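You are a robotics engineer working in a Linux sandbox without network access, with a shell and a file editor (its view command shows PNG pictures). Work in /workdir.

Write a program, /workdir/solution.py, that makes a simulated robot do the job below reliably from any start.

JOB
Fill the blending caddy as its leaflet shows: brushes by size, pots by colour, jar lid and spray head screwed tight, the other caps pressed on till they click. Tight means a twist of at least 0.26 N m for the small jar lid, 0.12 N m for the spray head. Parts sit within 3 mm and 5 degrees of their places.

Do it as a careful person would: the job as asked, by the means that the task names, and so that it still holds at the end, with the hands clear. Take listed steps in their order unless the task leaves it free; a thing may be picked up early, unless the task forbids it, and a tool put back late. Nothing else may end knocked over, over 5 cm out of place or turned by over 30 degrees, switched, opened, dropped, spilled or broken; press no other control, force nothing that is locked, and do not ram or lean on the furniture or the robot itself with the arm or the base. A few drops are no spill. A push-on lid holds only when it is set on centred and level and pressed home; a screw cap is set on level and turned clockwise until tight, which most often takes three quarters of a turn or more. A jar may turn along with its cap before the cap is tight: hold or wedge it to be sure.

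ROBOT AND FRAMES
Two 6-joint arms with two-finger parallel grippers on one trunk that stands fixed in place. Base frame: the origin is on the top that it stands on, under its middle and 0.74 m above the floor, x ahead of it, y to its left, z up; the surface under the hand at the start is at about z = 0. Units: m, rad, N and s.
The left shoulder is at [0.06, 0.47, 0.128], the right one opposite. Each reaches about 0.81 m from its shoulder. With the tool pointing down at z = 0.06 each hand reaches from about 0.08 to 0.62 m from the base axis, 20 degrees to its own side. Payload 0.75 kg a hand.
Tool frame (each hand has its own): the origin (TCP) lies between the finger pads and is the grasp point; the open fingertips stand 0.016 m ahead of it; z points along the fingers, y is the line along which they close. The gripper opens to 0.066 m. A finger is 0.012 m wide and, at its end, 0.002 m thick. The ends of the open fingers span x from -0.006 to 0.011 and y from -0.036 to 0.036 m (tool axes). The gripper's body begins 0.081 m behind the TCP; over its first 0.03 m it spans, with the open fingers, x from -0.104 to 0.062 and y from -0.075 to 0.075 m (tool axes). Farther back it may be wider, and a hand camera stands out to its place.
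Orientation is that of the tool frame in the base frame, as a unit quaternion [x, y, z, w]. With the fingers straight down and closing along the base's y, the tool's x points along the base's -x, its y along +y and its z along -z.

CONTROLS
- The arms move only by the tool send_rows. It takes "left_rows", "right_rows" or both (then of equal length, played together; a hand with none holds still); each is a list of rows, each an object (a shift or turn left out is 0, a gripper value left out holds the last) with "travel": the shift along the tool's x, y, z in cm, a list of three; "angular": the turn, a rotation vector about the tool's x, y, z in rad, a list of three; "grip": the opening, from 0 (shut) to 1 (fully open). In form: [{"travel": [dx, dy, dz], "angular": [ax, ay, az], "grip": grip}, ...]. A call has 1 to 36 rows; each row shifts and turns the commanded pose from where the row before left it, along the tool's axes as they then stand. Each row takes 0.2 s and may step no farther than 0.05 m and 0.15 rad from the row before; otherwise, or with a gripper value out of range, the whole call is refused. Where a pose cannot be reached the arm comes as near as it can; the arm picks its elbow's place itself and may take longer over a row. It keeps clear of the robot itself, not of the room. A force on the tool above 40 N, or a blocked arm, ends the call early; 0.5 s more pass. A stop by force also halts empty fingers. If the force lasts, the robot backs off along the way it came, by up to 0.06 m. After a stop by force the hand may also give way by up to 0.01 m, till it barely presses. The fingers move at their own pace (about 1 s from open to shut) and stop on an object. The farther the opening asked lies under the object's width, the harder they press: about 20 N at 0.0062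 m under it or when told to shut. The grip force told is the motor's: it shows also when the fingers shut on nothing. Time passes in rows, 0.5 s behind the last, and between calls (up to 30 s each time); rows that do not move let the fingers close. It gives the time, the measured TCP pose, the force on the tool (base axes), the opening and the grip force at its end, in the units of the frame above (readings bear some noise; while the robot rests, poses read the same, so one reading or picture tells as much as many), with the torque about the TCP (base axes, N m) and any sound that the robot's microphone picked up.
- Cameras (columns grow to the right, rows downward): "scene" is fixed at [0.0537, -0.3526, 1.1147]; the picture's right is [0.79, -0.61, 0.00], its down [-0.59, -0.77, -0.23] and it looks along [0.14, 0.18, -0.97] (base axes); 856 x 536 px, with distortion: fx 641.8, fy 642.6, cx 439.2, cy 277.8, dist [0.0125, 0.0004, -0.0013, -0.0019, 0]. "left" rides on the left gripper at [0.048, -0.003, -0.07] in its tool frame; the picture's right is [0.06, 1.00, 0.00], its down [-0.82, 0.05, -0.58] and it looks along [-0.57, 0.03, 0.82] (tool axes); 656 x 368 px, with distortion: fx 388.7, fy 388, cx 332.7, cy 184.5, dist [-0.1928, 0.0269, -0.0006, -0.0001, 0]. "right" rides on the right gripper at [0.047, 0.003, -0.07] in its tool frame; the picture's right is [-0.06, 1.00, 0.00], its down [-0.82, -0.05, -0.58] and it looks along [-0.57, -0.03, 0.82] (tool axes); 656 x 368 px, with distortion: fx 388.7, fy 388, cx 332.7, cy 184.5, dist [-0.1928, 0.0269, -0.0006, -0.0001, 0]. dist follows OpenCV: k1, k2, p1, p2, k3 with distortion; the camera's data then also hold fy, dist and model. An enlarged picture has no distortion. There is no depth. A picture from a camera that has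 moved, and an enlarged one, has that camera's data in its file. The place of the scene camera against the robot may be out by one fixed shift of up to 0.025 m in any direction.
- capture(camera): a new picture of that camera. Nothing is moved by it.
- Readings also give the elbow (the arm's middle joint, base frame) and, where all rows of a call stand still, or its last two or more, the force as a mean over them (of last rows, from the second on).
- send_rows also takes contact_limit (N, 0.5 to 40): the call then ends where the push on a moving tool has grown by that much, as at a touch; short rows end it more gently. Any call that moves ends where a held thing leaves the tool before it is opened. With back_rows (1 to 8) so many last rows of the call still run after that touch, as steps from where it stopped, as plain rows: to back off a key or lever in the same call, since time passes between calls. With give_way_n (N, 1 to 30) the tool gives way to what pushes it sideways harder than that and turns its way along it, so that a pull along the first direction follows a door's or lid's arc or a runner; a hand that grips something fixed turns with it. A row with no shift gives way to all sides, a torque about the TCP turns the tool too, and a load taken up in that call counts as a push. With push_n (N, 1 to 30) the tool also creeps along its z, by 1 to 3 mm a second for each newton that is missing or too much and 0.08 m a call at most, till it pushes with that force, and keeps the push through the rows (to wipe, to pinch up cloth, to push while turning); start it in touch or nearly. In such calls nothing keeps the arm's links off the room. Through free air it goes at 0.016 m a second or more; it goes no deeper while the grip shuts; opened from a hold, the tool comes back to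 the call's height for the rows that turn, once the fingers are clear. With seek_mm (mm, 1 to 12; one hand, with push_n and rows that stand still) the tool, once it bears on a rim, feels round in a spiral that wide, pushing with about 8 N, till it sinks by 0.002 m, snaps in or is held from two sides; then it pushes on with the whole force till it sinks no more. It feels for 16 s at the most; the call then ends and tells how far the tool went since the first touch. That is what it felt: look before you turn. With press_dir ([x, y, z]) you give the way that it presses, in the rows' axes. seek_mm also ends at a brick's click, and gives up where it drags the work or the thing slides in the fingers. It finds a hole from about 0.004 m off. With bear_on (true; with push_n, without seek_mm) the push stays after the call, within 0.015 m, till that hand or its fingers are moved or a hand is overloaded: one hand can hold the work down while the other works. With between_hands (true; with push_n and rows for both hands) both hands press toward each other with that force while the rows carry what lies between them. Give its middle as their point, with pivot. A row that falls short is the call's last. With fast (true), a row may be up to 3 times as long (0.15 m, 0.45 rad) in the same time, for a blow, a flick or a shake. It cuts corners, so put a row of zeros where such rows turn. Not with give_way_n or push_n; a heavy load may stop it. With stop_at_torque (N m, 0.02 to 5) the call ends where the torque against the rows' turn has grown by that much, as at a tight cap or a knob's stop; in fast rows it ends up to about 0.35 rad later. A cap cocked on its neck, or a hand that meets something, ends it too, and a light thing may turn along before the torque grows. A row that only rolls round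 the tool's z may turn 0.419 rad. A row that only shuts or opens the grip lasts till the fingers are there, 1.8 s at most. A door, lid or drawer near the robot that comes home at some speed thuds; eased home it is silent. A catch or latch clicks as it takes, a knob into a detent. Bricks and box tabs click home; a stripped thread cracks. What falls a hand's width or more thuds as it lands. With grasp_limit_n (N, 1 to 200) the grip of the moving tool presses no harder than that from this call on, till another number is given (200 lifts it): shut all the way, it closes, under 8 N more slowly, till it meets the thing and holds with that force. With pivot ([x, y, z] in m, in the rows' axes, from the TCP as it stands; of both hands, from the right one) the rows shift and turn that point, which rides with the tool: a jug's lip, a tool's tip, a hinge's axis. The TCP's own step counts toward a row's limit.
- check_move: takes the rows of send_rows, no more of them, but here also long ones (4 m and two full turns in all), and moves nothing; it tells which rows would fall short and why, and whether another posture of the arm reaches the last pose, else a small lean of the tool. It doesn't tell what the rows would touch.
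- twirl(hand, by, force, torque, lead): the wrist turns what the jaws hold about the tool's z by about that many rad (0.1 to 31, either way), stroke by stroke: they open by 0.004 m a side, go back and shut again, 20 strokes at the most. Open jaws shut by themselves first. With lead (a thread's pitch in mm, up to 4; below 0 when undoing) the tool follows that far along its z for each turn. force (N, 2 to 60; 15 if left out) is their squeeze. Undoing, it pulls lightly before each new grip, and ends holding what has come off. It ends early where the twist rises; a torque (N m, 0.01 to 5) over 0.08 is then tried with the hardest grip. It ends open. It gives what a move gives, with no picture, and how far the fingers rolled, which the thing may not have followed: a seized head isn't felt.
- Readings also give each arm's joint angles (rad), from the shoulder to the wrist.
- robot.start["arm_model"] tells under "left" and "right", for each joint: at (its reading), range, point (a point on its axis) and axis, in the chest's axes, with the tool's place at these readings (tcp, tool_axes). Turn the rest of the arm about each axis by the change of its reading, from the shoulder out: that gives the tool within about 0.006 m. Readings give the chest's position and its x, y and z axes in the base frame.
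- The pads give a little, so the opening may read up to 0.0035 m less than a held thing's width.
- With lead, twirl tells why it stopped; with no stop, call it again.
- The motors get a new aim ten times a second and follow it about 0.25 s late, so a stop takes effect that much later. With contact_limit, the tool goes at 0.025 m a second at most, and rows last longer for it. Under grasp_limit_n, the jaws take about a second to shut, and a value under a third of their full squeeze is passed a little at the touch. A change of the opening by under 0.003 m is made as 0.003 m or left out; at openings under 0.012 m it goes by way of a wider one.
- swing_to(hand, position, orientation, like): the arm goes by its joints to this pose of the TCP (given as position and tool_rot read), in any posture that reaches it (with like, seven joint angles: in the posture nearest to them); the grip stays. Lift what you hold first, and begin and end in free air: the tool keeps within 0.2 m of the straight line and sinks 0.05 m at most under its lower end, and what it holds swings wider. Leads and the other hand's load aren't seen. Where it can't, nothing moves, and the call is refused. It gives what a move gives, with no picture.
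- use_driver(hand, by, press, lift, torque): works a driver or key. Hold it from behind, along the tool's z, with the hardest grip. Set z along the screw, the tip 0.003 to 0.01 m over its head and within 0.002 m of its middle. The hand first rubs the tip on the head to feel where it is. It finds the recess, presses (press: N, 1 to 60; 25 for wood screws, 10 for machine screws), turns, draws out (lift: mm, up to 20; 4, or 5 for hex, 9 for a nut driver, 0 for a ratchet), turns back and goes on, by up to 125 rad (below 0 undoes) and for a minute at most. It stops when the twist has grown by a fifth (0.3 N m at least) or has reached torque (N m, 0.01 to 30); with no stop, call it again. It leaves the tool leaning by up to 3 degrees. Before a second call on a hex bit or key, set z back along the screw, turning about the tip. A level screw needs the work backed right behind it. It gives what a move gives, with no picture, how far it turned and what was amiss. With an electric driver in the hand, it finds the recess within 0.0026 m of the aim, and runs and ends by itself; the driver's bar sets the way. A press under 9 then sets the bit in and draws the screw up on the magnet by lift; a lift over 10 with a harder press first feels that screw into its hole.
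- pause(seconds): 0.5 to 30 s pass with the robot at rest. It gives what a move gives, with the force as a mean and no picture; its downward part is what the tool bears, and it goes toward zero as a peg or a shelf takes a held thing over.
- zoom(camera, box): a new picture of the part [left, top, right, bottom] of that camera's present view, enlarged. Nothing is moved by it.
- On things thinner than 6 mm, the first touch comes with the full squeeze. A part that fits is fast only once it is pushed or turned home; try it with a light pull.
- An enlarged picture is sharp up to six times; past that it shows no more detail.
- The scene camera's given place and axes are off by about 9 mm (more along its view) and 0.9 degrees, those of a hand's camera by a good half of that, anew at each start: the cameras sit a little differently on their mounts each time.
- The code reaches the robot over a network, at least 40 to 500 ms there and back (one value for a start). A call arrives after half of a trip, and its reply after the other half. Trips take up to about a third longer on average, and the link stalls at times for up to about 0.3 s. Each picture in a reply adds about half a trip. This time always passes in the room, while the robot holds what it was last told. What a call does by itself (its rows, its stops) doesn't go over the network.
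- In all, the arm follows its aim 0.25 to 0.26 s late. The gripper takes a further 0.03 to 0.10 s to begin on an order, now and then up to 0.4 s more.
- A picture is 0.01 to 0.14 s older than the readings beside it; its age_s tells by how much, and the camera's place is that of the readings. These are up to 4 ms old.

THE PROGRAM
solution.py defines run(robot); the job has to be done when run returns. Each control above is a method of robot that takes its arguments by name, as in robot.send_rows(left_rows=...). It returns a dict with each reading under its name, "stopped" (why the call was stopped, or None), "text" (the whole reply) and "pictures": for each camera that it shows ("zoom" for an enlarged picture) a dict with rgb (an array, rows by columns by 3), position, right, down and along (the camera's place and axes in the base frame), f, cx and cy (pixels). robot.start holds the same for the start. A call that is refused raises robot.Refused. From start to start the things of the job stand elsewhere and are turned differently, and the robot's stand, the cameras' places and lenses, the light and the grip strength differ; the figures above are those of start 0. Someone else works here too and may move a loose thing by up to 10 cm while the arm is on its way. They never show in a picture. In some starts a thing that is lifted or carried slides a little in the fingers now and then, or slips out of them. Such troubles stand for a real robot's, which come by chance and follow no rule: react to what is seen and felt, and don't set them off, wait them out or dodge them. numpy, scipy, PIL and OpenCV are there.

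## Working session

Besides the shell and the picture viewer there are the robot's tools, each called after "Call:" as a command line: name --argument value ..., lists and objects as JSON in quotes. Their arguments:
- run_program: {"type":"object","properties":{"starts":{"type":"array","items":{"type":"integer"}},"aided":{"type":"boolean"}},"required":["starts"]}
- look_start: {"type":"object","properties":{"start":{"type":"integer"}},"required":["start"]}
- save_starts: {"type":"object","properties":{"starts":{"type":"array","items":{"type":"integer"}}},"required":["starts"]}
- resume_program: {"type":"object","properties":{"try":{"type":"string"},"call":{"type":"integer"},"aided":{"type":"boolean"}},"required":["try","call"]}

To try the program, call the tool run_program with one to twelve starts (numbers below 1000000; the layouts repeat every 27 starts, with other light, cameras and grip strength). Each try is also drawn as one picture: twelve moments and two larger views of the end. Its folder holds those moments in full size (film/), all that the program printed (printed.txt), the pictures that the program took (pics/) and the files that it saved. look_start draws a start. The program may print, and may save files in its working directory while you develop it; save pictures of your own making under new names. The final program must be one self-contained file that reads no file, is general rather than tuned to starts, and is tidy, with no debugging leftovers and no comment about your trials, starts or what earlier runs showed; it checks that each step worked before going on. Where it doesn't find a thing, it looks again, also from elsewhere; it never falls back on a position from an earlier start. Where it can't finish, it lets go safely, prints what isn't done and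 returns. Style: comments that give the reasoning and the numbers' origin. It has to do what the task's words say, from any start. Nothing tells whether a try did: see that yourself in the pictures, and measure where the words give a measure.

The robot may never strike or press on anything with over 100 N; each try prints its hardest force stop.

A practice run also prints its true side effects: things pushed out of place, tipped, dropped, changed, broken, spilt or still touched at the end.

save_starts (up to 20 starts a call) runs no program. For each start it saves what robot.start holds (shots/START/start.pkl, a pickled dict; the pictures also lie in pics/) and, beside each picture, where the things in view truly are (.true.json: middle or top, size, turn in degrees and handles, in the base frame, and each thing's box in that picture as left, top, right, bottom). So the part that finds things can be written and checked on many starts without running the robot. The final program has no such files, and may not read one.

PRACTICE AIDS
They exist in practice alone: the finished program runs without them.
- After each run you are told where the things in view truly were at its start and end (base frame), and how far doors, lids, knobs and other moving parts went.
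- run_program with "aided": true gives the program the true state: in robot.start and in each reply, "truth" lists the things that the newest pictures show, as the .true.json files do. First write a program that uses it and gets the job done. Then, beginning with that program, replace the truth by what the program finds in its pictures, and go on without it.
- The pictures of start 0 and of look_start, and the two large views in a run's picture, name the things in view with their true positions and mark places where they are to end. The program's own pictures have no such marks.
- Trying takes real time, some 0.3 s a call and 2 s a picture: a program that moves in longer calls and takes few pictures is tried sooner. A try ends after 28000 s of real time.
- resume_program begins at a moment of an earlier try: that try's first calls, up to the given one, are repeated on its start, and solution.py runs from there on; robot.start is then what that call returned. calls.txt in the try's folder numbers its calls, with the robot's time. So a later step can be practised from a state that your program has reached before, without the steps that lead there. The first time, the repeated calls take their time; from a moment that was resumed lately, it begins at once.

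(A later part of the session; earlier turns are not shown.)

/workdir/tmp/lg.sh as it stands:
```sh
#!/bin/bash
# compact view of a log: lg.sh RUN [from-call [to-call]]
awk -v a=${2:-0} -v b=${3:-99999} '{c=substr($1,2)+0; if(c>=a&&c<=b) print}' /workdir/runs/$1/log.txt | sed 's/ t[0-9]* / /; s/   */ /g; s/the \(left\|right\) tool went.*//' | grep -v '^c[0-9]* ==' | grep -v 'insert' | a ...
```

Call:
run_program --starts '[0,2,4,5,6,7,8,9,10,11,12,13]' --aided true

```text
start 0: the program ran to its end; ended at 2127 s after 1210 calls; force stops 0; side effects: none; picture: runs/047_start0/film.png
truly, at the start (base frame, m): blending caddy middle [0.295, -0.17, 0.045], turned -90.0 degrees; white paint pot middle [0.265, 0.032, 0.022], turned -83.0 degrees; teal paint pot middle [0.208, 0.104, 0.022], turned -146.0 degrees; blue paint pot middle [0.17, 0.043, 0.022], turned -89.0 degrees; purple paint pot middle [0.282, 0.102, 0.022], turned -91.0 degrees; small mist bottle middle [0.459, 0.052, 0.037], turned -173.0 degrees; small retarder jar middle [0.407, 0.203, 0.031], turned -96.0 degrees; rinse cup middle [0.477, -0.259, 0.033], turned -83.0 degrees; brush bridge middle [0.345, -0.355, 0.005], turned 0.0 degrees; white blending brush middle [0.343, -0.514, 0.018], turned 88.0 degrees; green blending brush middle [0.348, -0.411, 0.019], turned 88.0 degrees; blue blending brush middle [0.341, -0.621, 0.02], turned 88.0 degrees; red blending brush middle [0.351, -0.465, 0.021], turned 88.0 degrees; black blending brush middle [0.349, -0.569, 0.021], turned 88.0 degrees; white pot lid middle [0.309, 0.18, 0.006], turned -82.0 degrees; teal pot lid middle [0.357, 0.02, 0.006], turned -90.0 degrees
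truly, at the end (base frame, m): blending caddy middle [0.295, -0.17, 0.045], turned -90.0 degrees; white paint pot middle [0.231, -0.07, 0.034], turned -157.0 degrees; teal paint pot middle [0.231, -0.136, 0.034], turned 139.0 degrees; blue paint pot middle [0.23, -0.202, 0.034], turned -179.0 degrees; small mist bottle middle [0.298, -0.08, 0.049], turned -85.0 degrees; small retarder jar middle [0.299, -0.17, 0.043], turned 24.0 degrees; rinse cup middle [0.297, -0.26, 0.045], turned -24.0 degrees; brush bridge middle [0.37, -0.169, 0.079], turned -90.0 degrees; white blending brush middle [0.368, -0.073, 0.116], turned 90.0 degrees; green blending brush middle [0.368, -0.111, 0.117], turned 88.0 degrees; blue blending brush middle [0.372, -0.155, 0.119], turned 90.0 degrees; red blending brush middle [0.369, -0.203, 0.122], turned 91.0 degrees; black blending brush middle [0.369, -0.259, 0.124], turned 91.0 degrees; white pot lid middle [0.231, -0.07, 0.053], turned 158.0 degrees; teal pot lid middle [0.231, -0.136, 0.053], turned 0.0 degrees; blue pot lid middle [0.23, -0.202, 0.053], turned 26.0 degrees
whi 3.2/0/0 | gre 3.1/0/-2 | blu 2.0/2/0 | red 1.5/0/1 | bla 1.4/0/1
[c1210 p122 sim 2126 real 2059 wait 1825] cpu 98 seek:jar lid T0.44 seek:spray head seek:spray head spray headx2 T0.23 seek:white lid
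c1209 The caddy is filled.

start 2: the program ran to its end; ended at 1852 s after 1318 calls; force stops 0; side effects: none; picture: runs/047_start2/film.png
truly, at the start (base frame, m): blending caddy middle [0.295, -0.12, 0.045], turned -90.0 degrees; white paint pot middle [0.278, 0.084, 0.022], turned -91.0 degrees; teal paint pot middle [0.107, 0.133, 0.022], turned -99.0 degrees; blue paint pot middle [0.193, 0.101, 0.022], turned 59.0 degrees; purple paint pot middle [0.284, 0.147, 0.022], turned -96.0 degrees; small mist bottle middle [0.516, 0.252, 0.037], turned 174.0 degrees; small retarder jar middle [0.425, 0.217, 0.031], turned -115.0 degrees; rinse cup middle [0.096, -0.084, 0.033], turned -145.0 degrees; brush bridge middle [0.328, -0.305, 0.005], turned -1.0 degrees; white blending brush middle [0.367, -0.462, 0.018], turned 93.0 degrees; green blending brush middle [0.364, -0.36, 0.019], turned 93.0 degrees; blue blending brush middle [0.376, -0.569, 0.02], turned 93.0 degrees; red blending brush middle [0.371, -0.412, 0.021], turned 93.0 degrees; black blending brush middle [0.379, -0.516, 0.021], turned 93.0 degrees; white pot lid middle [0.333, 0.248, 0.006], turned -109.0 degrees; teal pot lid middle [0.376, 0.068, 0.006], turned -98.0 degrees
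truly, at the end (base frame, m): blending caddy middle [0.295, -0.12, 0.045], turned -90.0 degrees; white paint pot middle [0.229, -0.021, 0.034], turned -167.0 degrees; teal paint pot middle [0.23, -0.088, 0.034], turned 143.0 degrees; blue paint pot middle [0.229, -0.153, 0.034], turned -32.0 degrees; purple paint pot middle [0.229, -0.22, 0.034], turned 159.0 degrees; small mist bottle middle [0.298, -0.031, 0.049], turned -89.0 degrees; small retarder jar middle [0.297, -0.119, 0.043], turned 107.0 degrees; rinse cup middle [0.297, -0.211, 0.045], turned -160.0 degrees; brush bridge middle [0.37, -0.121, 0.079], turned -90.0 degrees; white blending brush middle [0.371, -0.024, 0.116], turned 93.0 degrees; green blending brush middle [0.368, -0.063, 0.117], turned 90.0 degrees; blue blending brush middle [0.372, -0.106, 0.119], turned 90.0 degrees; red blending brush middle [0.368, -0.155, 0.122], turned 92.0 degrees; black blending brush middle [0.372, -0.211, 0.124], turned 90.0 degrees; white pot lid middle [0.229, -0.021, 0.053], turned 132.0 degrees; teal pot lid middle [0.23, -0.088, 0.053], turned -113.0 degrees
whi 1.4/2/3 | gre 2.0/0/0 | blu 2.2/2/0 | red 2.2/0/2 | bla 2.3/2/0
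[c1318 p131 sim 1852 real 1899 wait 1662] cpu 102 seek:jar T0.37 seek:spray head seek:spray head seek:spray head spray headx3 T0.30 seek:white lid
c97 Trouble: the overcap is not where it was.
c1317 The caddy is filled.

start 4: the program ran to its end; ended at 2029 s after 1410 calls; force stops 0; side effects: none; picture: runs/047_start4/film.png
truly, at the start (base frame, m): blending caddy middle [0.301, -0.172, 0.045], turned -89.0 degrees; white paint pot middle [0.272, 0.036, 0.022], turned -86.0 degrees; teal paint pot middle [0.095, 0.094, 0.022], turned -169.0 degrees; blue paint pot middle [0.21, 0.059, 0.022], turned -109.0 degrees; purple paint pot middle [0.292, 0.094, 0.022], turned -87.0 degrees; small mist bottle middle [0.151, -0.031, 0.037], turned -20.0 degrees; small retarder jar middle [0.336, 0.168, 0.031], turned -159.0 degrees; rinse cup middle [0.502, 0.07, 0.033], turned 18.0 degrees; brush bridge middle [0.345, -0.355, 0.005], turned 0.0 degrees; white blending brush middle [0.31, -0.514, 0.018], turned 88.0 degrees; green blending brush middle [0.314, -0.411, 0.019], turned 88.0 degrees; blue blending brush middle [0.309, -0.621, 0.02], turned 88.0 degrees; red blending brush middle [0.317, -0.464, 0.021], turned 88.0 degrees; black blending brush middle [0.317, -0.568, 0.021], turned 88.0 degrees; white pot lid middle [0.246, 0.175, 0.006], turned 147.0 degrees; teal pot lid middle [0.405, 0.024, 0.006], turned -66.0 degrees
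truly, at the end (base frame, m): blending caddy middle [0.301, -0.171, 0.045], turned -89.0 degrees; white paint pot middle [0.234, -0.073, 0.034], turned -162.0 degrees; teal paint pot middle [0.236, -0.139, 0.034], turned 102.0 degrees; blue paint pot middle [0.236, -0.205, 0.034], turned -178.0 degrees; purple paint pot middle [0.238, -0.271, 0.034], turned -161.0 degrees; small mist bottle middle [0.302, -0.081, 0.049], turned 104.0 degrees; small retarder jar middle [0.305, -0.171, 0.043], turned -35.0 degrees; rinse cup middle [0.305, -0.261, 0.045], turned 81.0 degrees; brush bridge middle [0.376, -0.169, 0.079], turned -89.0 degrees; white blending brush middle [0.373, -0.073, 0.116], turned 91.0 degrees; green blending brush middle [0.377, -0.115, 0.117], turned 86.0 degrees; blue blending brush middle [0.376, -0.157, 0.119], turned 91.0 degrees; red blending brush middle [0.38, -0.204, 0.122], turned 91.0 degrees; black blending brush middle [0.381, -0.26, 0.124], turned 91.0 degrees; white pot lid middle [0.234, -0.073, 0.053], turned 29.0 degrees; teal pot lid middle [0.236, -0.139, 0.053], turned -7.0 degrees
whi 1.6/0/-0 | gre 3.5/3/-5 | blu 2.7/2/-0 | red 3.3/2/-0 | bla 3.1/3/-0
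[c1410 p156 sim 2029 real 1949 wait 1700] cpu 113 T0.40 seek:spray head seek:spray head spray headx7 T0.26 seek:closed bottle
c1409 The caddy is filled.

start 5: the program ran to its end; ended at 1190 s after 649 calls; force stops 0; side effects: none; picture: runs/047_start5/film.png
truly, at the start (base frame, m): blending caddy middle [0.256, -0.121, 0.045], turned -90.0 degrees; white paint pot middle [0.238, 0.065, 0.022], turned -88.0 degrees; teal paint pot middle [0.054, 0.092, 0.022], turned -108.0 degrees; blue paint pot middle [0.139, 0.099, 0.022], turned 142.0 degrees; purple paint pot middle [0.221, 0.148, 0.022], turned -106.0 degrees; small mist bottle middle [0.008, 0.245, 0.037], turned -82.0 degrees; small retarder jar middle [0.341, 0.26, 0.031], turned -179.0 degrees; rinse cup middle [0.306, 0.18, 0.033], turned -4.0 degrees; brush bridge middle [0.278, -0.299, 0.005], turned 0.0 degrees; white blending brush middle [0.287, -0.461, 0.018], turned 92.0 degrees; green blending brush middle [0.284, -0.358, 0.019], turned 92.0 degrees; blue blending brush middle [0.294, -0.568, 0.02], turned 92.0 degrees; red blending brush middle [0.29, -0.411, 0.021], turned 92.0 degrees; black blending brush middle [0.297, -0.514, 0.021], turned 92.0 degrees; white pot lid middle [0.222, 0.233, 0.006], turned -89.0 degrees; teal pot lid middle [0.351, 0.087, 0.006], turned -89.0 degrees
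truly, at the end (base frame, m): blending caddy middle [0.256, -0.121, 0.045], turned -90.0 degrees; white paint pot middle [0.238, 0.065, 0.022], turned -88.0 degrees; teal paint pot middle [0.054, 0.092, 0.022], turned -108.0 degrees; blue paint pot middle [0.139, 0.099, 0.022], turned 142.0 degrees; purple paint pot middle [0.221, 0.148, 0.022], turned -106.0 degrees; small mist bottle middle [0.008, 0.245, 0.037], turned -82.0 degrees; small retarder jar middle [0.341, 0.26, 0.031], turned -179.0 degrees; rinse cup middle [0.258, -0.211, 0.045], turned -109.0 degrees; brush bridge middle [0.331, -0.121, 0.079], turned -90.0 degrees; white blending brush middle [0.331, -0.026, 0.116], turned 92.0 degrees; green blending brush middle [0.33, -0.065, 0.117], turned 90.0 degrees; blue blending brush middle [0.332, -0.105, 0.119], turned 91.0 degrees; red blending brush middle [0.33, -0.157, 0.122], turned 91.0 degrees; black blending brush middle [0.33, -0.211, 0.124], turned 91.0 degrees; white pot lid middle [0.222, 0.233, 0.006], turned -89.0 degrees; teal pot lid middle [0.351, 0.087, 0.006], turned -89.0 degrees
white pot (-87.1 48.2 -12.0)/0 | teal pot (-181.3 -135.6 -12.0)/0 | blue pot (-253.7 -50.6 -12.0)/0 | purple pot (-368.2 31.7 -12.0)/0 | bottle (-277.6 -248.7 -12.0)/0 | jar (-380.5 84.4 -12.1)/0 | whi 0.8/0/2 | gre 1.6/1/-0 | blu 1.2/2/1 | red 2.8/1/1 | bla 1.6/0/1 | white lid (-255.2 33.3 -47.1)/0 | teal lid (-174.4 161.3 -47.1)/0
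[c649 p142 sim 1190 real 1119 wait 875] cpu 103 
c483 Trouble: the jar is not where it was.
c507 Trouble: the jar is not where it was.
c530 Trouble: the jar is not where it was.
c552 Trouble: the jar is not where it was.
c624 Trouble: the jar is not where it was.
c647 Trouble: the jar is not where it was.
c647 Giving up: 6 attempts with the jar have failed.
c648 Not done: jar, bottle, jar lid, spray head, overcap, purple pot, blue pot, teal pot, white pot, purple lid, blue lid, teal lid, white lid.

start 6: the program ran to its end; ended at 895 s after 677 calls; force stops 0; side effects: kit bridge is still touched; picture: runs/047_start6/film.png
truly, at the start (base frame, m): blending caddy middle [0.295, -0.22, 0.045], turned -90.0 degrees; white paint pot middle [0.295, 0.049, 0.022], turned 167.0 degrees; teal paint pot middle [0.136, 0.025, 0.022], turned 13.0 degrees; blue paint pot middle [0.129, -0.078, 0.022], turned -3.0 degrees; purple paint pot middle [0.243, -0.012, 0.022], turned 101.0 degrees; small mist bottle middle [0.603, -0.058, 0.037], turned 23.0 degrees; small retarder jar middle [0.358, 0.109, 0.031], turned -89.0 degrees; rinse cup middle [0.467, 0.213, 0.033], turned 143.0 degrees; brush bridge middle [0.288, -0.407, 0.005], turned -1.0 degrees; white blending brush middle [0.37, -0.571, 0.018], turned 84.0 degrees; green blending brush middle [0.383, -0.468, 0.019], turned 84.0 degrees; blue blending brush middle [0.361, -0.677, 0.02], turned 84.0 degrees; red blending brush middle [0.382, -0.521, 0.021], turned 84.0 degrees; black blending brush middle [0.373, -0.625, 0.021], turned 84.0 degrees; white pot lid middle [0.264, 0.113, 0.006], turned 9.0 degrees; teal pot lid middle [0.354, -0.025, 0.006], turned -74.0 degrees
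truly, at the end (base frame, m): blending caddy middle [0.299, -0.203, 0.045], turned -85.0 degrees; white paint pot middle [0.295, 0.049, 0.022], turned 167.0 degrees; teal paint pot middle [0.136, 0.025, 0.022], turned 13.0 degrees; blue paint pot middle [0.129, -0.078, 0.022], turned -3.0 degrees; purple paint pot middle [0.243, -0.012, 0.022], turned 101.0 degrees; small mist bottle middle [0.04, -0.219, 0.037], turned 169.0 degrees; small retarder jar middle [0.358, 0.109, 0.031], turned -89.0 degrees; rinse cup middle [0.467, 0.213, 0.033], turned 143.0 degrees; brush bridge middle [0.372, -0.218, 0.377], turned -90.0 degrees; white blending brush middle [0.37, -0.571, 0.018], turned 84.0 degrees; green blending brush middle [0.383, -0.468, 0.019], turned 84.0 degrees; blue blending brush middle [0.361, -0.677, 0.02], turned 84.0 degrees; red blending brush middle [0.382, -0.521, 0.021], turned 84.0 degrees; black blending brush middle [0.373, -0.625, 0.021], turned 84.0 degrees; white pot lid middle [0.264, 0.113, 0.006], turned 9.0 degrees; teal pot lid middle [0.354, -0.025, 0.006], turned -74.0 degrees
white pot (-153.0 61.3 -11.9)/0 | teal pot (-195.2 -97.7 -11.9)/0 | blue pot (-158.2 -104.8 -11.9)/0 | purple pot (-290.1 9.3 -11.9)/0 | bottle (105.6 -262.0 -11.9)/0 | jar (-311.9 56.4 -12.0)/0 | cup (-505.8 165.6 -12.0)/0 | bridge (15.1 -2.0 298.0)/15 | whi 463.1/91/-6 | gre 322.2/91/-6 | blu 489.3/92/-6 | red 284.2/92/-6 | bla 332.1/92/-6 | white lid (-217.0 30.4 -47.0)/0 | teal lid (-144.9 120.2 -47.0)/0 | blue lid (-368.2 -67.5 -47.0)/0
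[c677 p83 sim 886 real 1044 wait 816] cpu 105 seek:bridge seek:bridge seek:bridge bridgex11 seek:bridge seek:bridge seek:bridge seek:bridge bridgex14
c356 Trouble: the bridge is not seen in its seat.
c665 Trouble: the bridge does not go in.
c667 Trouble: no free way for the right arm.
c669 Trouble: no free way for the right arm.
c671 Trouble: no free way for the right arm.
c673 Trouble: no free way for the right arm.
c675 Trouble: no free way for the right arm.
c676 Trouble: no free way for the right arm.
c676 Giving up: the hands cannot be freed.
c676 Not done: bridge, black brush, red brush, blue brush, green brush, white brush, cup, jar, bottle, jar lid, spray head, overcap, purple pot, blue pot, teal pot, white pot, purple lid, blue lid, teal lid, white lid.

start 7: the program ran to its end; ended at 2149 s after 1536 calls; force stops 0; side effects: none; picture: runs/047_start7/film.png
truly, at the start (base frame, m): blending caddy middle [0.229, -0.172, 0.045], turned -93.0 degrees; white paint pot middle [0.233, 0.024, 0.022], turned -94.0 degrees; teal paint pot middle [0.162, 0.094, 0.022], turned -106.0 degrees; blue paint pot middle [0.085, -0.037, 0.022], turned -70.0 degrees; purple paint pot middle [0.242, 0.091, 0.022], turned 67.0 degrees; small mist bottle middle [0.383, 0.318, 0.037], turned 165.0 degrees; small retarder jar middle [0.336, 0.201, 0.031], turned 7.0 degrees; rinse cup middle [0.506, 0.034, 0.033], turned -12.0 degrees; brush bridge middle [0.295, -0.355, 0.005], turned 0.0 degrees; white blending brush middle [0.315, -0.522, 0.018], turned 96.0 degrees; green blending brush middle [0.306, -0.419, 0.019], turned 96.0 degrees; blue blending brush middle [0.329, -0.628, 0.02], turned 96.0 degrees; red blending brush middle [0.316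, -0.471, 0.021], turned 96.0 degrees; black blending brush middle [0.329, -0.575, 0.021], turned 96.0 degrees; white pot lid middle [0.253, 0.185, 0.006], turned -104.0 degrees; teal pot lid middle [0.335, 0.016, 0.006], turned -85.0 degrees
truly, at the end (base frame, m): blending caddy middle [0.229, -0.172, 0.045], turned -93.0 degrees; white paint pot middle [0.168, -0.07, 0.034], turned -156.0 degrees; teal paint pot middle [0.166, -0.135, 0.034], turned 160.0 degrees; blue paint pot middle [0.162, -0.201, 0.034], turned -132.0 degrees; purple paint pot middle [0.16, -0.268, 0.034], turned -11.0 degrees; small mist bottle middle [0.236, -0.083, 0.049], turned -143.0 degrees; small retarder jar middle [0.233, -0.171, 0.043], turned -152.0 degrees; rinse cup middle [0.228, -0.261, 0.045], turned 134.0 degrees; brush bridge middle [0.304, -0.175, 0.079], turned -92.0 degrees; white blending brush middle [0.307, -0.079, 0.116], turned 87.0 degrees; green blending brush middle [0.305, -0.117, 0.117], turned 89.0 degrees; blue blending brush middle [0.307, -0.16, 0.119], turned 88.0 degrees; red blending brush middle [0.305, -0.209, 0.122], turned 88.0 degrees; black blending brush middle [0.299, -0.265, 0.124], turned 87.0 degrees; white pot lid middle [0.168, -0.07, 0.053], turned 134.0 degrees; teal pot lid middle [0.166, -0.135, 0.053], turned 2.0 degrees
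whi 1.6/0/-1 | gre 1.8/0/1 | blu 2.4/2/0 | red 2.5/2/0 | bla 1.1/0/-1
[c1536 p131 sim 2149 real 2272 wait 2021] cpu 104 T0.41 seek:spray head seek:spray head seek:spray head seek:spray head seek:spray head seek:spray head seek:spray head seek:spray head seek:spray head spray headx10 T0.44 seek:closed bottle seek:overcap seek:white lid
c1535 The caddy is filled.

start 8: the program ran to its end; ended at 2026 s after 1573 calls; force stops 0; side effects: none; picture: runs/047_start8/film.png
truly, at the start (base frame, m): blending caddy middle [0.295, -0.27, 0.045], turned -90.0 degrees; white paint pot middle [0.275, -0.071, 0.022], turned -47.0 degrees; teal paint pot middle [0.076, -0.084, 0.022], turned -55.0 degrees; blue paint pot middle [0.159, -0.061, 0.022], turned 132.0 degrees; purple paint pot middle [0.297, 0.0, 0.022], turned -96.0 degrees; small mist bottle middle [0.522, -0.255, 0.037], turned -86.0 degrees; small retarder jar middle [0.534, 0.107, 0.031], turned -168.0 degrees; rinse cup middle [0.648, -0.087, 0.033], turned -111.0 degrees; brush bridge middle [0.361, -0.45, 0.005], turned -1.0 degrees; white blending brush middle [0.366, -0.606, 0.018], turned 90.0 degrees; green blending brush middle [0.367, -0.503, 0.019], turned 90.0 degrees; blue blending brush middle [0.368, -0.713, 0.02], turned 90.0 degrees; red blending brush middle [0.371, -0.556, 0.021], turned 90.0 degrees; black blending brush middle [0.374, -0.66, 0.021], turned 90.0 degrees; white pot lid middle [0.176, 0.046, 0.006], turned -106.0 degrees; teal pot lid middle [0.355, -0.08, 0.006], turned -90.0 degrees
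truly, at the end (base frame, m): blending caddy middle [0.295, -0.27, 0.045], turned -90.0 degrees; white paint pot middle [0.23, -0.17, 0.034], turned -106.0 degrees; teal paint pot middle [0.23, -0.237, 0.034], turned -114.0 degrees; blue paint pot middle [0.23, -0.303, 0.034], turned 161.0 degrees; purple paint pot middle [0.23, -0.368, 0.034], turned -157.0 degrees; small mist bottle middle [0.298, -0.179, 0.049], turned 76.0 degrees; small retarder jar middle [0.297, -0.269, 0.043], turned -174.0 degrees; rinse cup middle [0.297, -0.359, 0.045], turned 173.0 degrees; brush bridge middle [0.37, -0.269, 0.079], turned -90.0 degrees; white blending brush middle [0.369, -0.175, 0.116], turned 89.0 degrees; green blending brush middle [0.369, -0.212, 0.117], turned 91.0 degrees; blue blending brush middle [0.371, -0.256, 0.119], turned 91.0 degrees; red blending brush middle [0.372, -0.304, 0.122], turned 91.0 degrees; black blending brush middle [0.372, -0.359, 0.124], turned 89.0 degrees; white pot lid middle [0.23, -0.17, 0.053], turned -151.0 degrees; teal pot lid middle [0.23, -0.237, 0.053], turned -104.0 degrees
whi 0.7/0/-1 | gre 1.1/0/1 | blu 1.6/2/1 | red 1.9/1/1 | bla 1.9/1/-1 | blue lid (-404.8 -157.8 -47.1)/0
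[c1573 p142 sim 2026 real 2155 wait 1957] cpu 105 T0.39 seek:spray head seek:spray head seek:spray head seek:spray head seek:spray head seek:spray head seek:spray head seek:spray head seek:spray head seek:spray head spray headx10 T0.25 seek:teal lid
c1355 Trouble: the blue pot is not where it was.
c1572 The caddy is filled.

start 9: the program ran to its end; ended at 1288 s after 571 calls; force stops 0; side effects: none; picture: runs/047_start9/film.png
truly, at the start (base frame, m): blending caddy middle [0.233, -0.181, 0.045], turned 173.0 degrees; white paint pot middle [0.253, -0.006, 0.022], turned 156.0 degrees; teal paint pot middle [0.094, 0.001, 0.022], turned -44.0 degrees; blue paint pot middle [0.186, 0.023, 0.022], turned 128.0 degrees; purple paint pot middle [0.166, 0.132, 0.022], turned 100.0 degrees; small mist bottle middle [0.583, -0.091, 0.037], turned 173.0 degrees; small retarder jar middle [0.474, 0.278, 0.031], turned -177.0 degrees; rinse cup middle [0.42, 0.193, 0.033], turned -19.0 degrees; brush bridge middle [0.257, -0.354, 0.005], turned 0.0 degrees; white blending brush middle [0.318, -0.521, 0.018], turned 92.0 degrees; green blending brush middle [0.316, -0.418, 0.019], turned 92.0 degrees; blue blending brush middle [0.325, -0.628, 0.02], turned 92.0 degrees; red blending brush middle [0.322, -0.471, 0.021], turned 92.0 degrees; black blending brush middle [0.329, -0.575, 0.021], turned 92.0 degrees; white pot lid middle [0.275, 0.185, 0.006], turned -73.0 degrees; teal pot lid middle [0.424, -0.015, 0.006], turned 111.0 degrees
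truly, at the end (base frame, m): blending caddy middle [0.233, -0.181, 0.045], turned 173.0 degrees; white paint pot middle [0.253, -0.006, 0.022], turned 156.0 degrees; teal paint pot middle [0.094, 0.001, 0.022], turned -44.0 degrees; blue paint pot middle [0.186, 0.023, 0.022], turned 128.0 degrees; purple paint pot middle [0.166, 0.132, 0.022], turned 100.0 degrees; small mist bottle middle [0.583, -0.091, 0.037], turned 173.0 degrees; small retarder jar middle [0.474, 0.278, 0.031], turned -177.0 degrees; rinse cup middle [0.42, 0.193, 0.033], turned -19.0 degrees; brush bridge middle [0.224, -0.256, 0.079], turned 173.0 degrees; white blending brush middle [0.318, -0.521, 0.018], turned 92.0 degrees; green blending brush middle [0.316, -0.418, 0.019], turned 92.0 degrees; blue blending brush middle [0.325, -0.628, 0.02], turned 92.0 degrees; red blending brush middle [0.322, -0.471, 0.021], turned 92.0 degrees; black blending brush middle [0.135, -0.242, 0.124], turned -155.0 degrees; white pot lid middle [0.275, 0.185, 0.006], turned -73.0 degrees; teal pot lid middle [0.424, -0.015, 0.006], turned 111.0 degrees
white pot (100.4 -111.1 -12.0)/0 | teal pot (193.1 -98.7 -12.0)/0 | blue pot (38.5 -131.8 -12.0)/0 | purple pot (5.6 -237.5 -12.0)/0 | bottle (-246.4 -134.9 -11.9)/0 | jar (-183.4 -487.9 -12.1)/0 | cup (-230.1 -397.0 -12.1)/0 | whi 254.0/91/9 | gre 159.6/91/9 | blu 380.6/92/9 | red 256.2/92/9 | bla 2.5/2/32 | white lid (101.8 -303.4 -47.0)/0 | teal lid (-136.4 -123.0 -47.0)/0
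[c571 p225 sim 1287 real 1163 wait 850] cpu 162 
c95 Trouble: the bridge is not where it was.
c207 Trouble: the black brush is not where it was.
c280 Trouble: the black brush is nowhere to be seen.
c353 Trouble: the black brush is nowhere to be seen.
c422 Trouble: the black brush is nowhere to be seen.
c481 A picture is left out: the right arm fell short by 0.019 m.
c495 Trouble: the black brush is not where it was.
c498 A picture is left out: the left arm fell short by 0.016 m.
c568 Trouble: the black brush is not where it was.
c568 Giving up: 6 attempts with the black brush have failed.
c570 Not done: black brush, red brush, blue brush, green brush, white brush, cup, jar, bottle, jar lid, spray head, overcap, purple pot, blue pot, teal pot, white pot, purple lid, blue lid, teal lid, white lid.

start 10: the program ran to its end; ended at 1647 s after 1212 calls; force stops 0; side effects: none; picture: runs/047_start10/film.png
truly, at the start (base frame, m): blending caddy middle [0.286, -0.222, 0.045], turned -87.0 degrees; white paint pot middle [0.27, -0.019, 0.022], turned -95.0 degrees; teal paint pot middle [0.175, -0.029, 0.022], turned -42.0 degrees; blue paint pot middle [0.105, -0.22, 0.022], turned -120.0 degrees; purple paint pot middle [0.253, 0.046, 0.022], turned -13.0 degrees; small mist bottle middle [0.409, 0.204, 0.037], turned 55.0 degrees; small retarder jar middle [0.424, 0.102, 0.031], turned -82.0 degrees; rinse cup middle [0.606, -0.098, 0.033], turned 143.0 degrees; brush bridge middle [0.345, -0.405, 0.005], turned 0.0 degrees; white blending brush middle [0.296, -0.563, 0.018], turned 87.0 degrees; green blending brush middle [0.303, -0.46, 0.019], turned 87.0 degrees; blue blending brush middle [0.293, -0.67, 0.02], turned 87.0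 degrees; red blending brush middle [0.305, -0.514, 0.021], turned 87.0 degrees; black blending brush middle [0.301, -0.618, 0.021], turned 87.0 degrees; white pot lid middle [0.31, 0.121, 0.006], turned -60.0 degrees; teal pot lid middle [0.356, -0.026, 0.006], turned -101.0 degrees
truly, at the end (base frame, m): blending caddy middle [0.287, -0.222, 0.045], turned -87.0 degrees; white paint pot middle [0.216, -0.127, 0.034], turned -165.0 degrees; teal paint pot middle [0.219, -0.194, 0.034], turned -98.0 degrees; blue paint pot middle [0.224, -0.259, 0.034], turned -117.0 degrees; purple paint pot middle [0.227, -0.325, 0.034], turned -129.0 degrees; small mist bottle middle [0.283, -0.133, 0.049], turned 148.0 degrees; small retarder jar middle [0.29, -0.221, 0.043], turned 150.0 degrees; rinse cup middle [0.294, -0.312, 0.045], turned -138.0 degrees; brush bridge middle [0.362, -0.218, 0.079], turned -87.0 degrees; white blending brush middle [0.355, -0.123, 0.116], turned 92.0 degrees; green blending brush middle [0.357, -0.16, 0.117], turned 93.0 degrees; blue blending brush middle [0.362, -0.206, 0.119], turned 94.0 degrees; red blending brush middle [0.367, -0.251, 0.122], turned 95.0 degrees; black blending brush middle [0.371, -0.308, 0.124], turned 93.0 degrees; white pot lid middle [0.216, -0.127, 0.053], turned -180.0 degrees; teal pot lid middle [0.219, -0.194, 0.053], turned -82.0 degrees
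whi 1.3/1/-1 | gre 1.7/0/-0 | blu 3.5/3/1 | red 3.2/3/2 | bla 3.9/3/-0
[c1212 p122 sim 1647 real 1670 wait 1433] cpu 99 seek:bottle T0.45 seek:closed jar seek:spray head T0.22 seek:overcap
c1211 The caddy is filled.

start 11: the program ran to its end; ended at 2218 s after 1529 calls; force stops 0; side effects: none; picture: runs/047_start11/film.png
truly, at the start (base frame, m): blending caddy middle [0.284, -0.171, 0.045], turned -92.0 degrees; white paint pot middle [0.224, 0.063, 0.022], turned 94.0 degrees; teal paint pot middle [0.053, 0.096, 0.022], turned -22.0 degrees; blue paint pot middle [0.125, -0.125, 0.022], turned -149.0 degrees; purple paint pot middle [0.289, 0.088, 0.022], turned -105.0 degrees; small mist bottle middle [0.128, 0.138, 0.037], turned -170.0 degrees; small retarder jar middle [0.366, 0.194, 0.031], turned -95.0 degrees; rinse cup middle [0.561, 0.112, 0.033], turned -102.0 degrees; brush bridge middle [0.345, -0.355, 0.005], turned 0.0 degrees; white blending brush middle [0.338, -0.509, 0.018], turned 87.0 degrees; green blending brush middle [0.344, -0.406, 0.019], turned 87.0 degrees; blue blending brush middle [0.335, -0.616, 0.02], turned 87.0 degrees; red blending brush middle [0.346, -0.459, 0.021], turned 87.0 degrees; black blending brush middle [0.343, -0.563, 0.021], turned 87.0 degrees; white pot lid middle [0.279, 0.159, 0.006], turned 165.0 degrees; teal pot lid middle [0.312, 0.024, 0.006], turned -86.0 degrees
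truly, at the end (base frame, m): blending caddy middle [0.283, -0.17, 0.045], turned -93.0 degrees; white paint pot middle [0.222, -0.069, 0.034], turned 17.0 degrees; teal paint pot middle [0.219, -0.135, 0.034], turned -114.0 degrees; blue paint pot middle [0.216, -0.201, 0.034], turned 178.0 degrees; purple paint pot middle [0.213, -0.267, 0.034], turned -176.0 degrees; small mist bottle middle [0.289, -0.08, 0.049], turned -143.0 degrees; small retarder jar middle [0.285, -0.171, 0.043], turned 149.0 degrees; rinse cup middle [0.283, -0.261, 0.045], turned 45.0 degrees; brush bridge middle [0.358, -0.174, 0.079], turned -93.0 degrees; white blending brush middle [0.362, -0.08, 0.116], turned 87.0 degrees; green blending brush middle [0.363, -0.119, 0.117], turned 88.0 degrees; blue blending brush middle [0.361, -0.158, 0.119], turned 88.0 degrees; red blending brush middle [0.355, -0.207, 0.122], turned 88.0 degrees; black blending brush middle [0.353, -0.264, 0.124], turned 88.0 degrees; white pot lid middle [0.222, -0.069, 0.053], turned 42.0 degrees; teal pot lid middle [0.219, -0.135, 0.053], turned -135.0 degrees
whi 1.4/0/-0 | gre 3.4/3/1 | blu 2.4/3/1 | red 1.4/0/1 | bla 0.9/0/1
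[c1529 p178 sim 2218 real 2253 wait 1995] cpu 114 seek:jar seek:bottle seek:jar lid T0.37 seek:closed jar seek:spray head T0.22 seek:purple pot seek:purple pot seek:purple pot seek:purple pot seek:purple pot seek:purple pot seek:purple pot seek:purple pot purple potx8 seek:purple pot blue lidx2 seek:teal lid
c604 Trouble: the left arm cannot go straight there.
c1166 Trouble: the purple pot is not seen in its seat.
c1234 Trouble: the purple pot is nowhere to be seen.
c1259 Trouble: the fingers closed to 40 mm on the purple pot.
c1383 Trouble: the right arm fell short by 0.016 m.
c1528 The caddy is filled.

start 12: the program ran to its end; ended at 3066 s after 1783 calls; force stops 0; side effects: none; picture: runs/047_start12/film.png
truly, at the start (base frame, m): blending caddy middle [0.201, -0.116, 0.045], turned 92.0 degrees; white paint pot middle [0.217, 0.076, 0.022], turned -94.0 degrees; teal paint pot middle [-0.043, 0.077, 0.022], turned -7.0 degrees; blue paint pot middle [0.154, 0.121, 0.022], turned -113.0 degrees; purple paint pot middle [0.216, 0.145, 0.022], turned -90.0 degrees; small mist bottle middle [0.516, 0.181, 0.037], turned -59.0 degrees; small retarder jar middle [0.339, 0.25, 0.031], turned 164.0 degrees; rinse cup middle [0.445, 0.051, 0.033], turned 28.0 degrees; brush bridge middle [0.295, -0.305, 0.005], turned 0.0 degrees; white blending brush middle [0.295, -0.473, 0.018], turned 98.0 degrees; green blending brush middle [0.282, -0.371, 0.019], turned 98.0 degrees; blue blending brush middle [0.313, -0.579, 0.02], turned 98.0 degrees; red blending brush middle [0.294, -0.423, 0.021], turned 98.0 degrees; black blending brush middle [0.311, -0.526, 0.021], turned 98.0 degrees; white pot lid middle [0.247, 0.229, 0.006],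 turned -94.0 degrees; teal pot lid middle [0.288, 0.085, 0.006], turned -89.0 degrees
truly, at the end (base frame, m): blending caddy middle [0.201, -0.116, 0.045], turned 92.0 degrees; white paint pot middle [0.217, 0.076, 0.022], turned -94.0 degrees; teal paint pot middle [-0.043, 0.077, 0.022], turned -7.0 degrees; blue paint pot middle [0.154, 0.121, 0.022], turned -113.0 degrees; purple paint pot middle [0.216, 0.145, 0.022], turned -90.0 degrees; small mist bottle middle [0.2, -0.205, 0.049], turned 76.0 degrees; small retarder jar middle [0.197, -0.116, 0.043], turned 136.0 degrees; rinse cup middle [0.194, -0.025, 0.045], turned -34.0 degrees; brush bridge middle [0.126, -0.118, 0.079], turned 92.0 degrees; white blending brush middle [0.13, -0.214, 0.116], turned -88.0 degrees; green blending brush middle [0.126, -0.173, 0.117], turned -88.0 degrees; blue blending brush middle [0.127, -0.134, 0.119], turned -88.0 degrees; red blending brush middle [0.126, -0.084, 0.122], turned -82.0 degrees; black blending brush middle [0.122, -0.025, 0.124], turned -88.0 degrees; white pot lid middle [0.247, 0.229, 0.006], turned -94.0 degrees; teal pot lid middle [0.288, 0.085, 0.006], turned -89.0 degrees
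white pot (290.1 40.3 -12.1)/0 | teal pot (236.9 300.0 -12.1)/0 | blue pot (205.9 101.2 -12.1)/0 | purple pot (161.1 38.2 -12.1)/0 | bottle (1.1 2.0 -0.1)/0 | whi 0.5/0/-1 | gre 4.3/3/-1 | blu 0.5/0/-1 | red 2.0/0/5 | bla 4.5/2/-1 | white lid (441.6 3.4 -47.2)/0 | teal lid (229.9 -31.0 -47.2)/0
[c1783 p250 sim 3066 real 3008 wait 2738] cpu 136 seek:jar seek:jar seek:jar jarx14 seek:bottle T0.36 seek:spray head seek:spray head seek:spray head seek:spray head seek:spray head seek:spray head seek:spray head seek:spray head seek:spray head seek:spray head seek:spray head seek:spray head seek:spray head seek:spray head spray headx14
c607 Trouble: the jar does not go in.
c1485 Trouble: the spray head does not go in.
c1500 Trouble: the spray head is not where it was.
c1571 Trouble: the spray head is nowhere to be seen.
c1641 Trouble: the spray head is nowhere to be seen.
c1711 Trouble: the spray head is nowhere to be seen.
c1781 Trouble: the spray head is nowhere to be seen.
c1781 Giving up: 6 attempts with the spray head have failed.
c1782 Not done: spray head, overcap, purple pot, blue pot, teal pot, white pot, purple lid, blue lid, teal lid, white lid.

start 13: the program ran to its end; ended at 1579 s after 788 calls; force stops 0; side effects: none; picture: runs/047_start13/film.png
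truly, at the start (base frame, m): blending caddy middle [0.29, -0.219, 0.045], turned -88.0 degrees; white paint pot middle [0.276, -0.022, 0.022], turned -92.0 degrees; teal paint pot middle [0.112, -0.057, 0.022], turned -110.0 degrees; blue paint pot middle [0.207, -0.029, 0.022], turned -64.0 degrees; purple paint pot middle [0.247, 0.051, 0.022], turned -78.0 degrees; small mist bottle middle [0.047, 0.093, 0.037], turned -120.0 degrees; small retarder jar middle [0.387, 0.161, 0.031], turned -80.0 degrees; rinse cup middle [0.497, 0.164, 0.033], turned 20.0 degrees; brush bridge middle [0.286, -0.409, 0.005], turned 1.0 degrees; white blending brush middle [0.291, -0.579, 0.018], turned 89.0 degrees; green blending brush middle [0.294, -0.476, 0.019], turned 89.0 degrees; blue blending brush middle [0.293, -0.686, 0.02], turned 89.0 degrees; red blending brush middle [0.298, -0.529, 0.021], turned 89.0 degrees; black blending brush middle [0.299, -0.633, 0.021], turned 89.0 degrees; white pot lid middle [0.286, 0.122, 0.006], turned -86.0 degrees; teal pot lid middle [0.436, -0.068, 0.006], turned -71.0 degrees
truly, at the end (base frame, m): blending caddy middle [0.306, -0.205, 0.045], turned -82.0 degrees; teal paint pot middle [0.112, -0.057, 0.022], turned -110.0 degrees; blue paint pot middle [0.207, -0.029, 0.022], turned -64.0 degrees; small mist bottle middle [0.047, 0.093, 0.037], turned -120.0 degrees; small retarder jar middle [0.387, 0.161, 0.031], turned -80.0 degrees; rinse cup middle [0.497, 0.164, 0.033], turned 20.0 degrees; brush bridge middle [0.38, -0.209, 0.079], turned -92.0 degrees; white blending brush middle [0.291, -0.579, 0.018], turned 89.0 degrees; green blending brush middle [0.294, -0.476, 0.019], turned 89.0 degrees; blue blending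 brush middle [0.293, -0.686, 0.02], turned 89.0 degrees; red blending brush middle [0.298, -0.529, 0.021], turned 89.0 degrees; black blending brush middle [0.299, -0.633, 0.021], turned 89.0 degrees; white pot lid middle [0.286, 0.122, 0.006], turned -86.0 degrees; teal pot lid middle [0.436, -0.068, 0.006], turned -71.0 degrees; blue pot lid middle [0.156, 0.123, 0.006], turned 128.0 degrees; small jar lid middle [0.455, 0.025, 0.007], turned -4.0 degrees
white pot (-84.8 40.7 -10.5)/0 | teal pot (-120.9 -124.3 -10.5)/0 | blue pot (-212.0 -28.5 -10.5)/0 | purple pot (-356.7 14.0 -10.5)/0 | bottle (-215.9 -252.6 -10.5)/0 | jar (-363.3 89.3 -10.6)/0 | cup (-452.9 199.3 -10.6)/0 | bridge (6.3 -1.2 1.4)/0 | whi 479.2/91/-3 | gre 341.1/91/-3 | blu 505.9/92/-3 | red 304.2/92/-3 | bla 350.8/92/-3 | white lid (-228.5 55.1 -45.6)/0 | teal lid (-99.9 199.2 -45.6)/0
[c788 p221 sim 1578 real 1478 wait 1199] cpu 137 seek:bridge seek:bridge seek:bridge seek:bridge seek:bridge seek:bridge seek:bridge seek:bridge seek:bridge seek:bridge bridgex12 seek:bridge seek:bridge seek:bridge seek:bridge seek:bridge seek:bridge seek:bridge seek:bridge bridgex10
c96 Trouble: the overcap is not where it was.
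c320 Trouble: the bridge is not seen in its seat.
c501 Trouble: the bridge is not seen in its seat.
c572 Trouble: the bridge is nowhere to be seen.
c644 Trouble: the bridge is nowhere to be seen.
c715 Trouble: the bridge is nowhere to be seen.
c786 Trouble: the bridge is nowhere to be seen.
c786 Giving up: 6 attempts with the bridge have failed.
c787 Not done: bridge, black brush, red brush, blue brush, green brush, white brush, cup, jar, bottle, jar lid, spray head, overcap, purple pot, blue pot, teal pot, white pot, purple lid, blue lid, teal lid, white lid.
```

```bash
cd /workdir && tmp/lg.sh 047_start6 90 360 | cut -c1-2500; echo; tmp/lg.sh 047_start13 120 330 | cut -c1-2200; ls runs/047_start6/*.jpg | head -12; ls runs/047_start13/*.jpg | head -12
```

```text
 |prepared [] -0.7275000000000016
c94 take bottle right lean -40 head -30 w 36.0 gap 7.0 at (602.9 -58.1 0.6) |sight 127/171 m0.59 moved (0.5 0.2 -1.2) |held w 34.7 off (-2.1 -0.0 0.9) ease 0.9 |ih 99/111 slip (0.1 0.2 0.1) (0.4 -0.2 0.2) w 34.3 |d 4 -> -1.1 
c119 take bridge right lean -15 head 90 w 34.0 gap 7.0 at (288.0 -407.6 -0.6) |sight 158/173 m0.56 moved (-0.5 0.1 0.7) |held w 33.5 off (-0.6 0.0 -1.6) ease 1.0 |ih 21/92 slip (-0.0 0.1 -0.0) (-0.8 0.3 0.2) w 33.5 |caddy 100/110 (-0.2 -0.1 0.0) |d 16 -> -9.0 AIR |ih 60/85 slip (-0.1 -10.8 0.2) (0.5 -0.5 -1.6) w 33.5 |caddy 16/106 (-0.2 4.0 0.0) |d 16 -> 10.8 B |seek (-2.1 -0.8 -3.6) |d 7 -> 7.1 B |ih 72/84 slip (0.6 -0.3 -1.3) (-0.6 0.1 -2.1) w 33.5 |caddy 8/124 (2.7 1.2 0.0) |d 16 -> 8.9 B |seek (4.4 1.5 -21.7) |d -13 -> -9.0 AIR |ih 27/93 slip (-0.1 11.1 0.3) (-1.3 0.2 6.3) w 33.5 |caddy 10/106 (1.8 0.3 -0.1) |d 16 -> -9.0 AIR |ih 54/83 slip (-0.2 -12.8 0.7) (2.6 -0.1 -6.6) w 33.5 |caddy 12/116 (1.8 2.6 -0.2) |d 16 -> -9.0 AIR |ih 24/93 slip (0.1 12.7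 -0.5) (-1.0 0.2 7.0) w 33.5 |caddy 12/102 (-0.1 2.0 -0.0) |d 16 -> -9.0 AIR |ih 48/92 slip (0.4 -0.3 -1.5) (0.2 0.4 -2.1) w 33.5 |caddy 11/104 (-0.7 3.2 -0.1) |d 16 -> -9.0 AIR |ih 55/92 slip (0.0 0.2 0.0) (0.0 -0.0 0.1) w 33.5 |caddy 10/103 (2.6 -0.2 -0.0) |d 16 -> -9.0 AIR |ih 49/92 slip (-0.0 -0.1 0.1) (-0.0 -0.0 0.0) w 33.5 |caddy 12/101 (0.7 4.6 -0.3) |d 16 -> -9.0 AIR |ih 58/83 slip (-0.8 -12.3 2.2) (1.7 -0.6 -4.7) w 33.5 |caddy 11/115 (1.0 -0.4 -0.1) |d 16 -> -9.0 AIR |ih 71/81 slip (0.1 -11.9 -0.2) (-0.6 -0.1 0.6) w 33.5 |caddy 11/98 (0.6 1.5 -0.1) |d 16 -> 7.6 B |seek (-4.1 -2.7 -4.7) |d 4 -> 2.1 |seated 26/140 m0.10 off (-0.8 0.4 0.5) (0.1 0.2 0.3)
c356 !!! Trouble: the bridge is not seen in its seat. |search bridge

 |held w 33.3 off (-0.4 0.0 -1.3) ease 1.0 |ih 63/91 slip (-0.0 -0.4 0.1) (0.4 0.3 -2.8) w 33.1 |caddy 51/101 (7.1 -0.5 -0.9) |d 16 -> 18.5 B |ih 88/92 slip (-0.0 0.5 -0.0) (-0.6 0.0 2.0) w 33.1 |caddy 45/98 (0.1 0.1 -0.2) |d 16 -> 16.4 B |seek (2.2 3.6 -0.8) |d 16 -> 15.8 B |ih 90/93 slip (0.1 0.1 -0.4) (-0.0 0.0 -0.5) w 33.3 |caddy 45/97 (-0.2 -0.0 -0.1) |d 16 -> 16.3 B |seek (0.0 1.0 -1.0) |d 16 -> 15.8 B |ih 89/94 slip (-0.2 0.1 0.8) (-0.2 -0.1 -0.4) w 33.1 |caddy 46/102 (0.2 -0.1 -0.1) |d 16 -> 16.5 B |seek (0.0 1.3 -0.9) |d 16 -> 15.8 B |ih 88/92 slip (0.1 -0.0 -0.2) (0.1 0.0 -0.7) w 33.1 |caddy 45/99 (0.2 0.1 -0.1) |d 16 -> 16.4 B |seek (2.1 1.2 -1.0) |d 16 -> 15.9 B |ih 88/92 slip (0.0 0.0 0.1) (-0.1 -0.0 -0.3) w 33.1 |caddy 45/104 (-0.3 0.2 -0.0) |d 16 -> 16.3 B |seek (0.8 3.6 -0.8) |d 16 -> 15.5 B |ih 86/92 slip (0.1 -0.1 -0.4) (-0.0 -0.0 -0.3) w 33.3 |caddy 45/94 (0.3 -0.0 -0.0) |d 16 -> 16.3 B |seek (1.3 1.5 -0.7) |d 15 -> 15.5 B |ih 84/91 slip (0.0 -0.4 -0.0) (0.0 -0.1 -0.4) w 33.1 |caddy 45/97 (-0.2 -0.0 0.0) |d 16 -> 15.9 B |seek (0.3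 3.3 -0.9) |d 15 -> 15.2 B |ih 84/90 slip (-0.1 -0.0 0.4) (0.0 0.0 -0.7) w 33.1 |caddy 44/93 (0.0 0.0 -0.0) |d 16 -> 16.0 B |seek (-4.7 -0.1 -8.0) |d 8 -> 8.1 B |ih 74/90 slip (0.0 0.2 -0.1) (-0.6 -0.1 1.0) w 33.1 |caddy 48/98 (0.2 -0.0 0.1) |d 16 -> 14.5 B |seek (-2.7 -13.7 -27.1) |d -13 -> -9.0 AIR |ih 50/91 slip (0.5 -0.5 -2.1) (0.8 0.9 1.0) w 33.1 |caddy 42/106 (-0.0 0.3 -0.0) |d 16 -> -9.0 AIR |ih 71/91 slip (-0.4 0.4 1.8) (-1.8 -0.8 -0.5) w 33.3 |caddy 44/99 (0.9 4.0 -0.1) |d 16 -> 4.3 B |seek (0.9 -0.2 -5.9) |d -2 -> -1.7 |seated 28/174 m0.10 off (-0.5 2.2 -0.5) (-0.1 1.5 -1.7)
c320 !!! Trouble: the bridge is not seen in its seat. |search bridge
runs/047_start6/c0096_part.jpg
runs/047_start6/c0106_held.jpg
runs/047_start6/c0121_part.jpg
runs/047_start6/c0129_held.jpg
runs/047_start6/c0150_held.jpg
runs/047_start6/c0169_held.jpg
runs/047_start6/c0186_held.jpg
runs/047_start6/c0207_held.jpg
runs/047_start6/c0228_held.jpg
runs/047_start6/c0249_held.jpg
runs/047_start6/c0270_held.jpg
runs/047_start6/c0291_held.jpg
runs/047_start13/c0096_lost.jpg
runs/047_start13/c0117_part.jpg
runs/047_start13/c0125_held.jpg
runs/047_start13/c0134_held.jpg
runs/047_start13/c0150_held.jpg
runs/047_start13/c0166_held.jpg
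runs/047_start13/c0182_held.jpg
runs/047_start13/c0198_held.jpg
runs/047_start13/c0214_held.jpg
runs/047_start13/c0230_held.jpg
runs/047_start13/c0246_held.jpg
runs/047_start13/c0262_held.jpg
```

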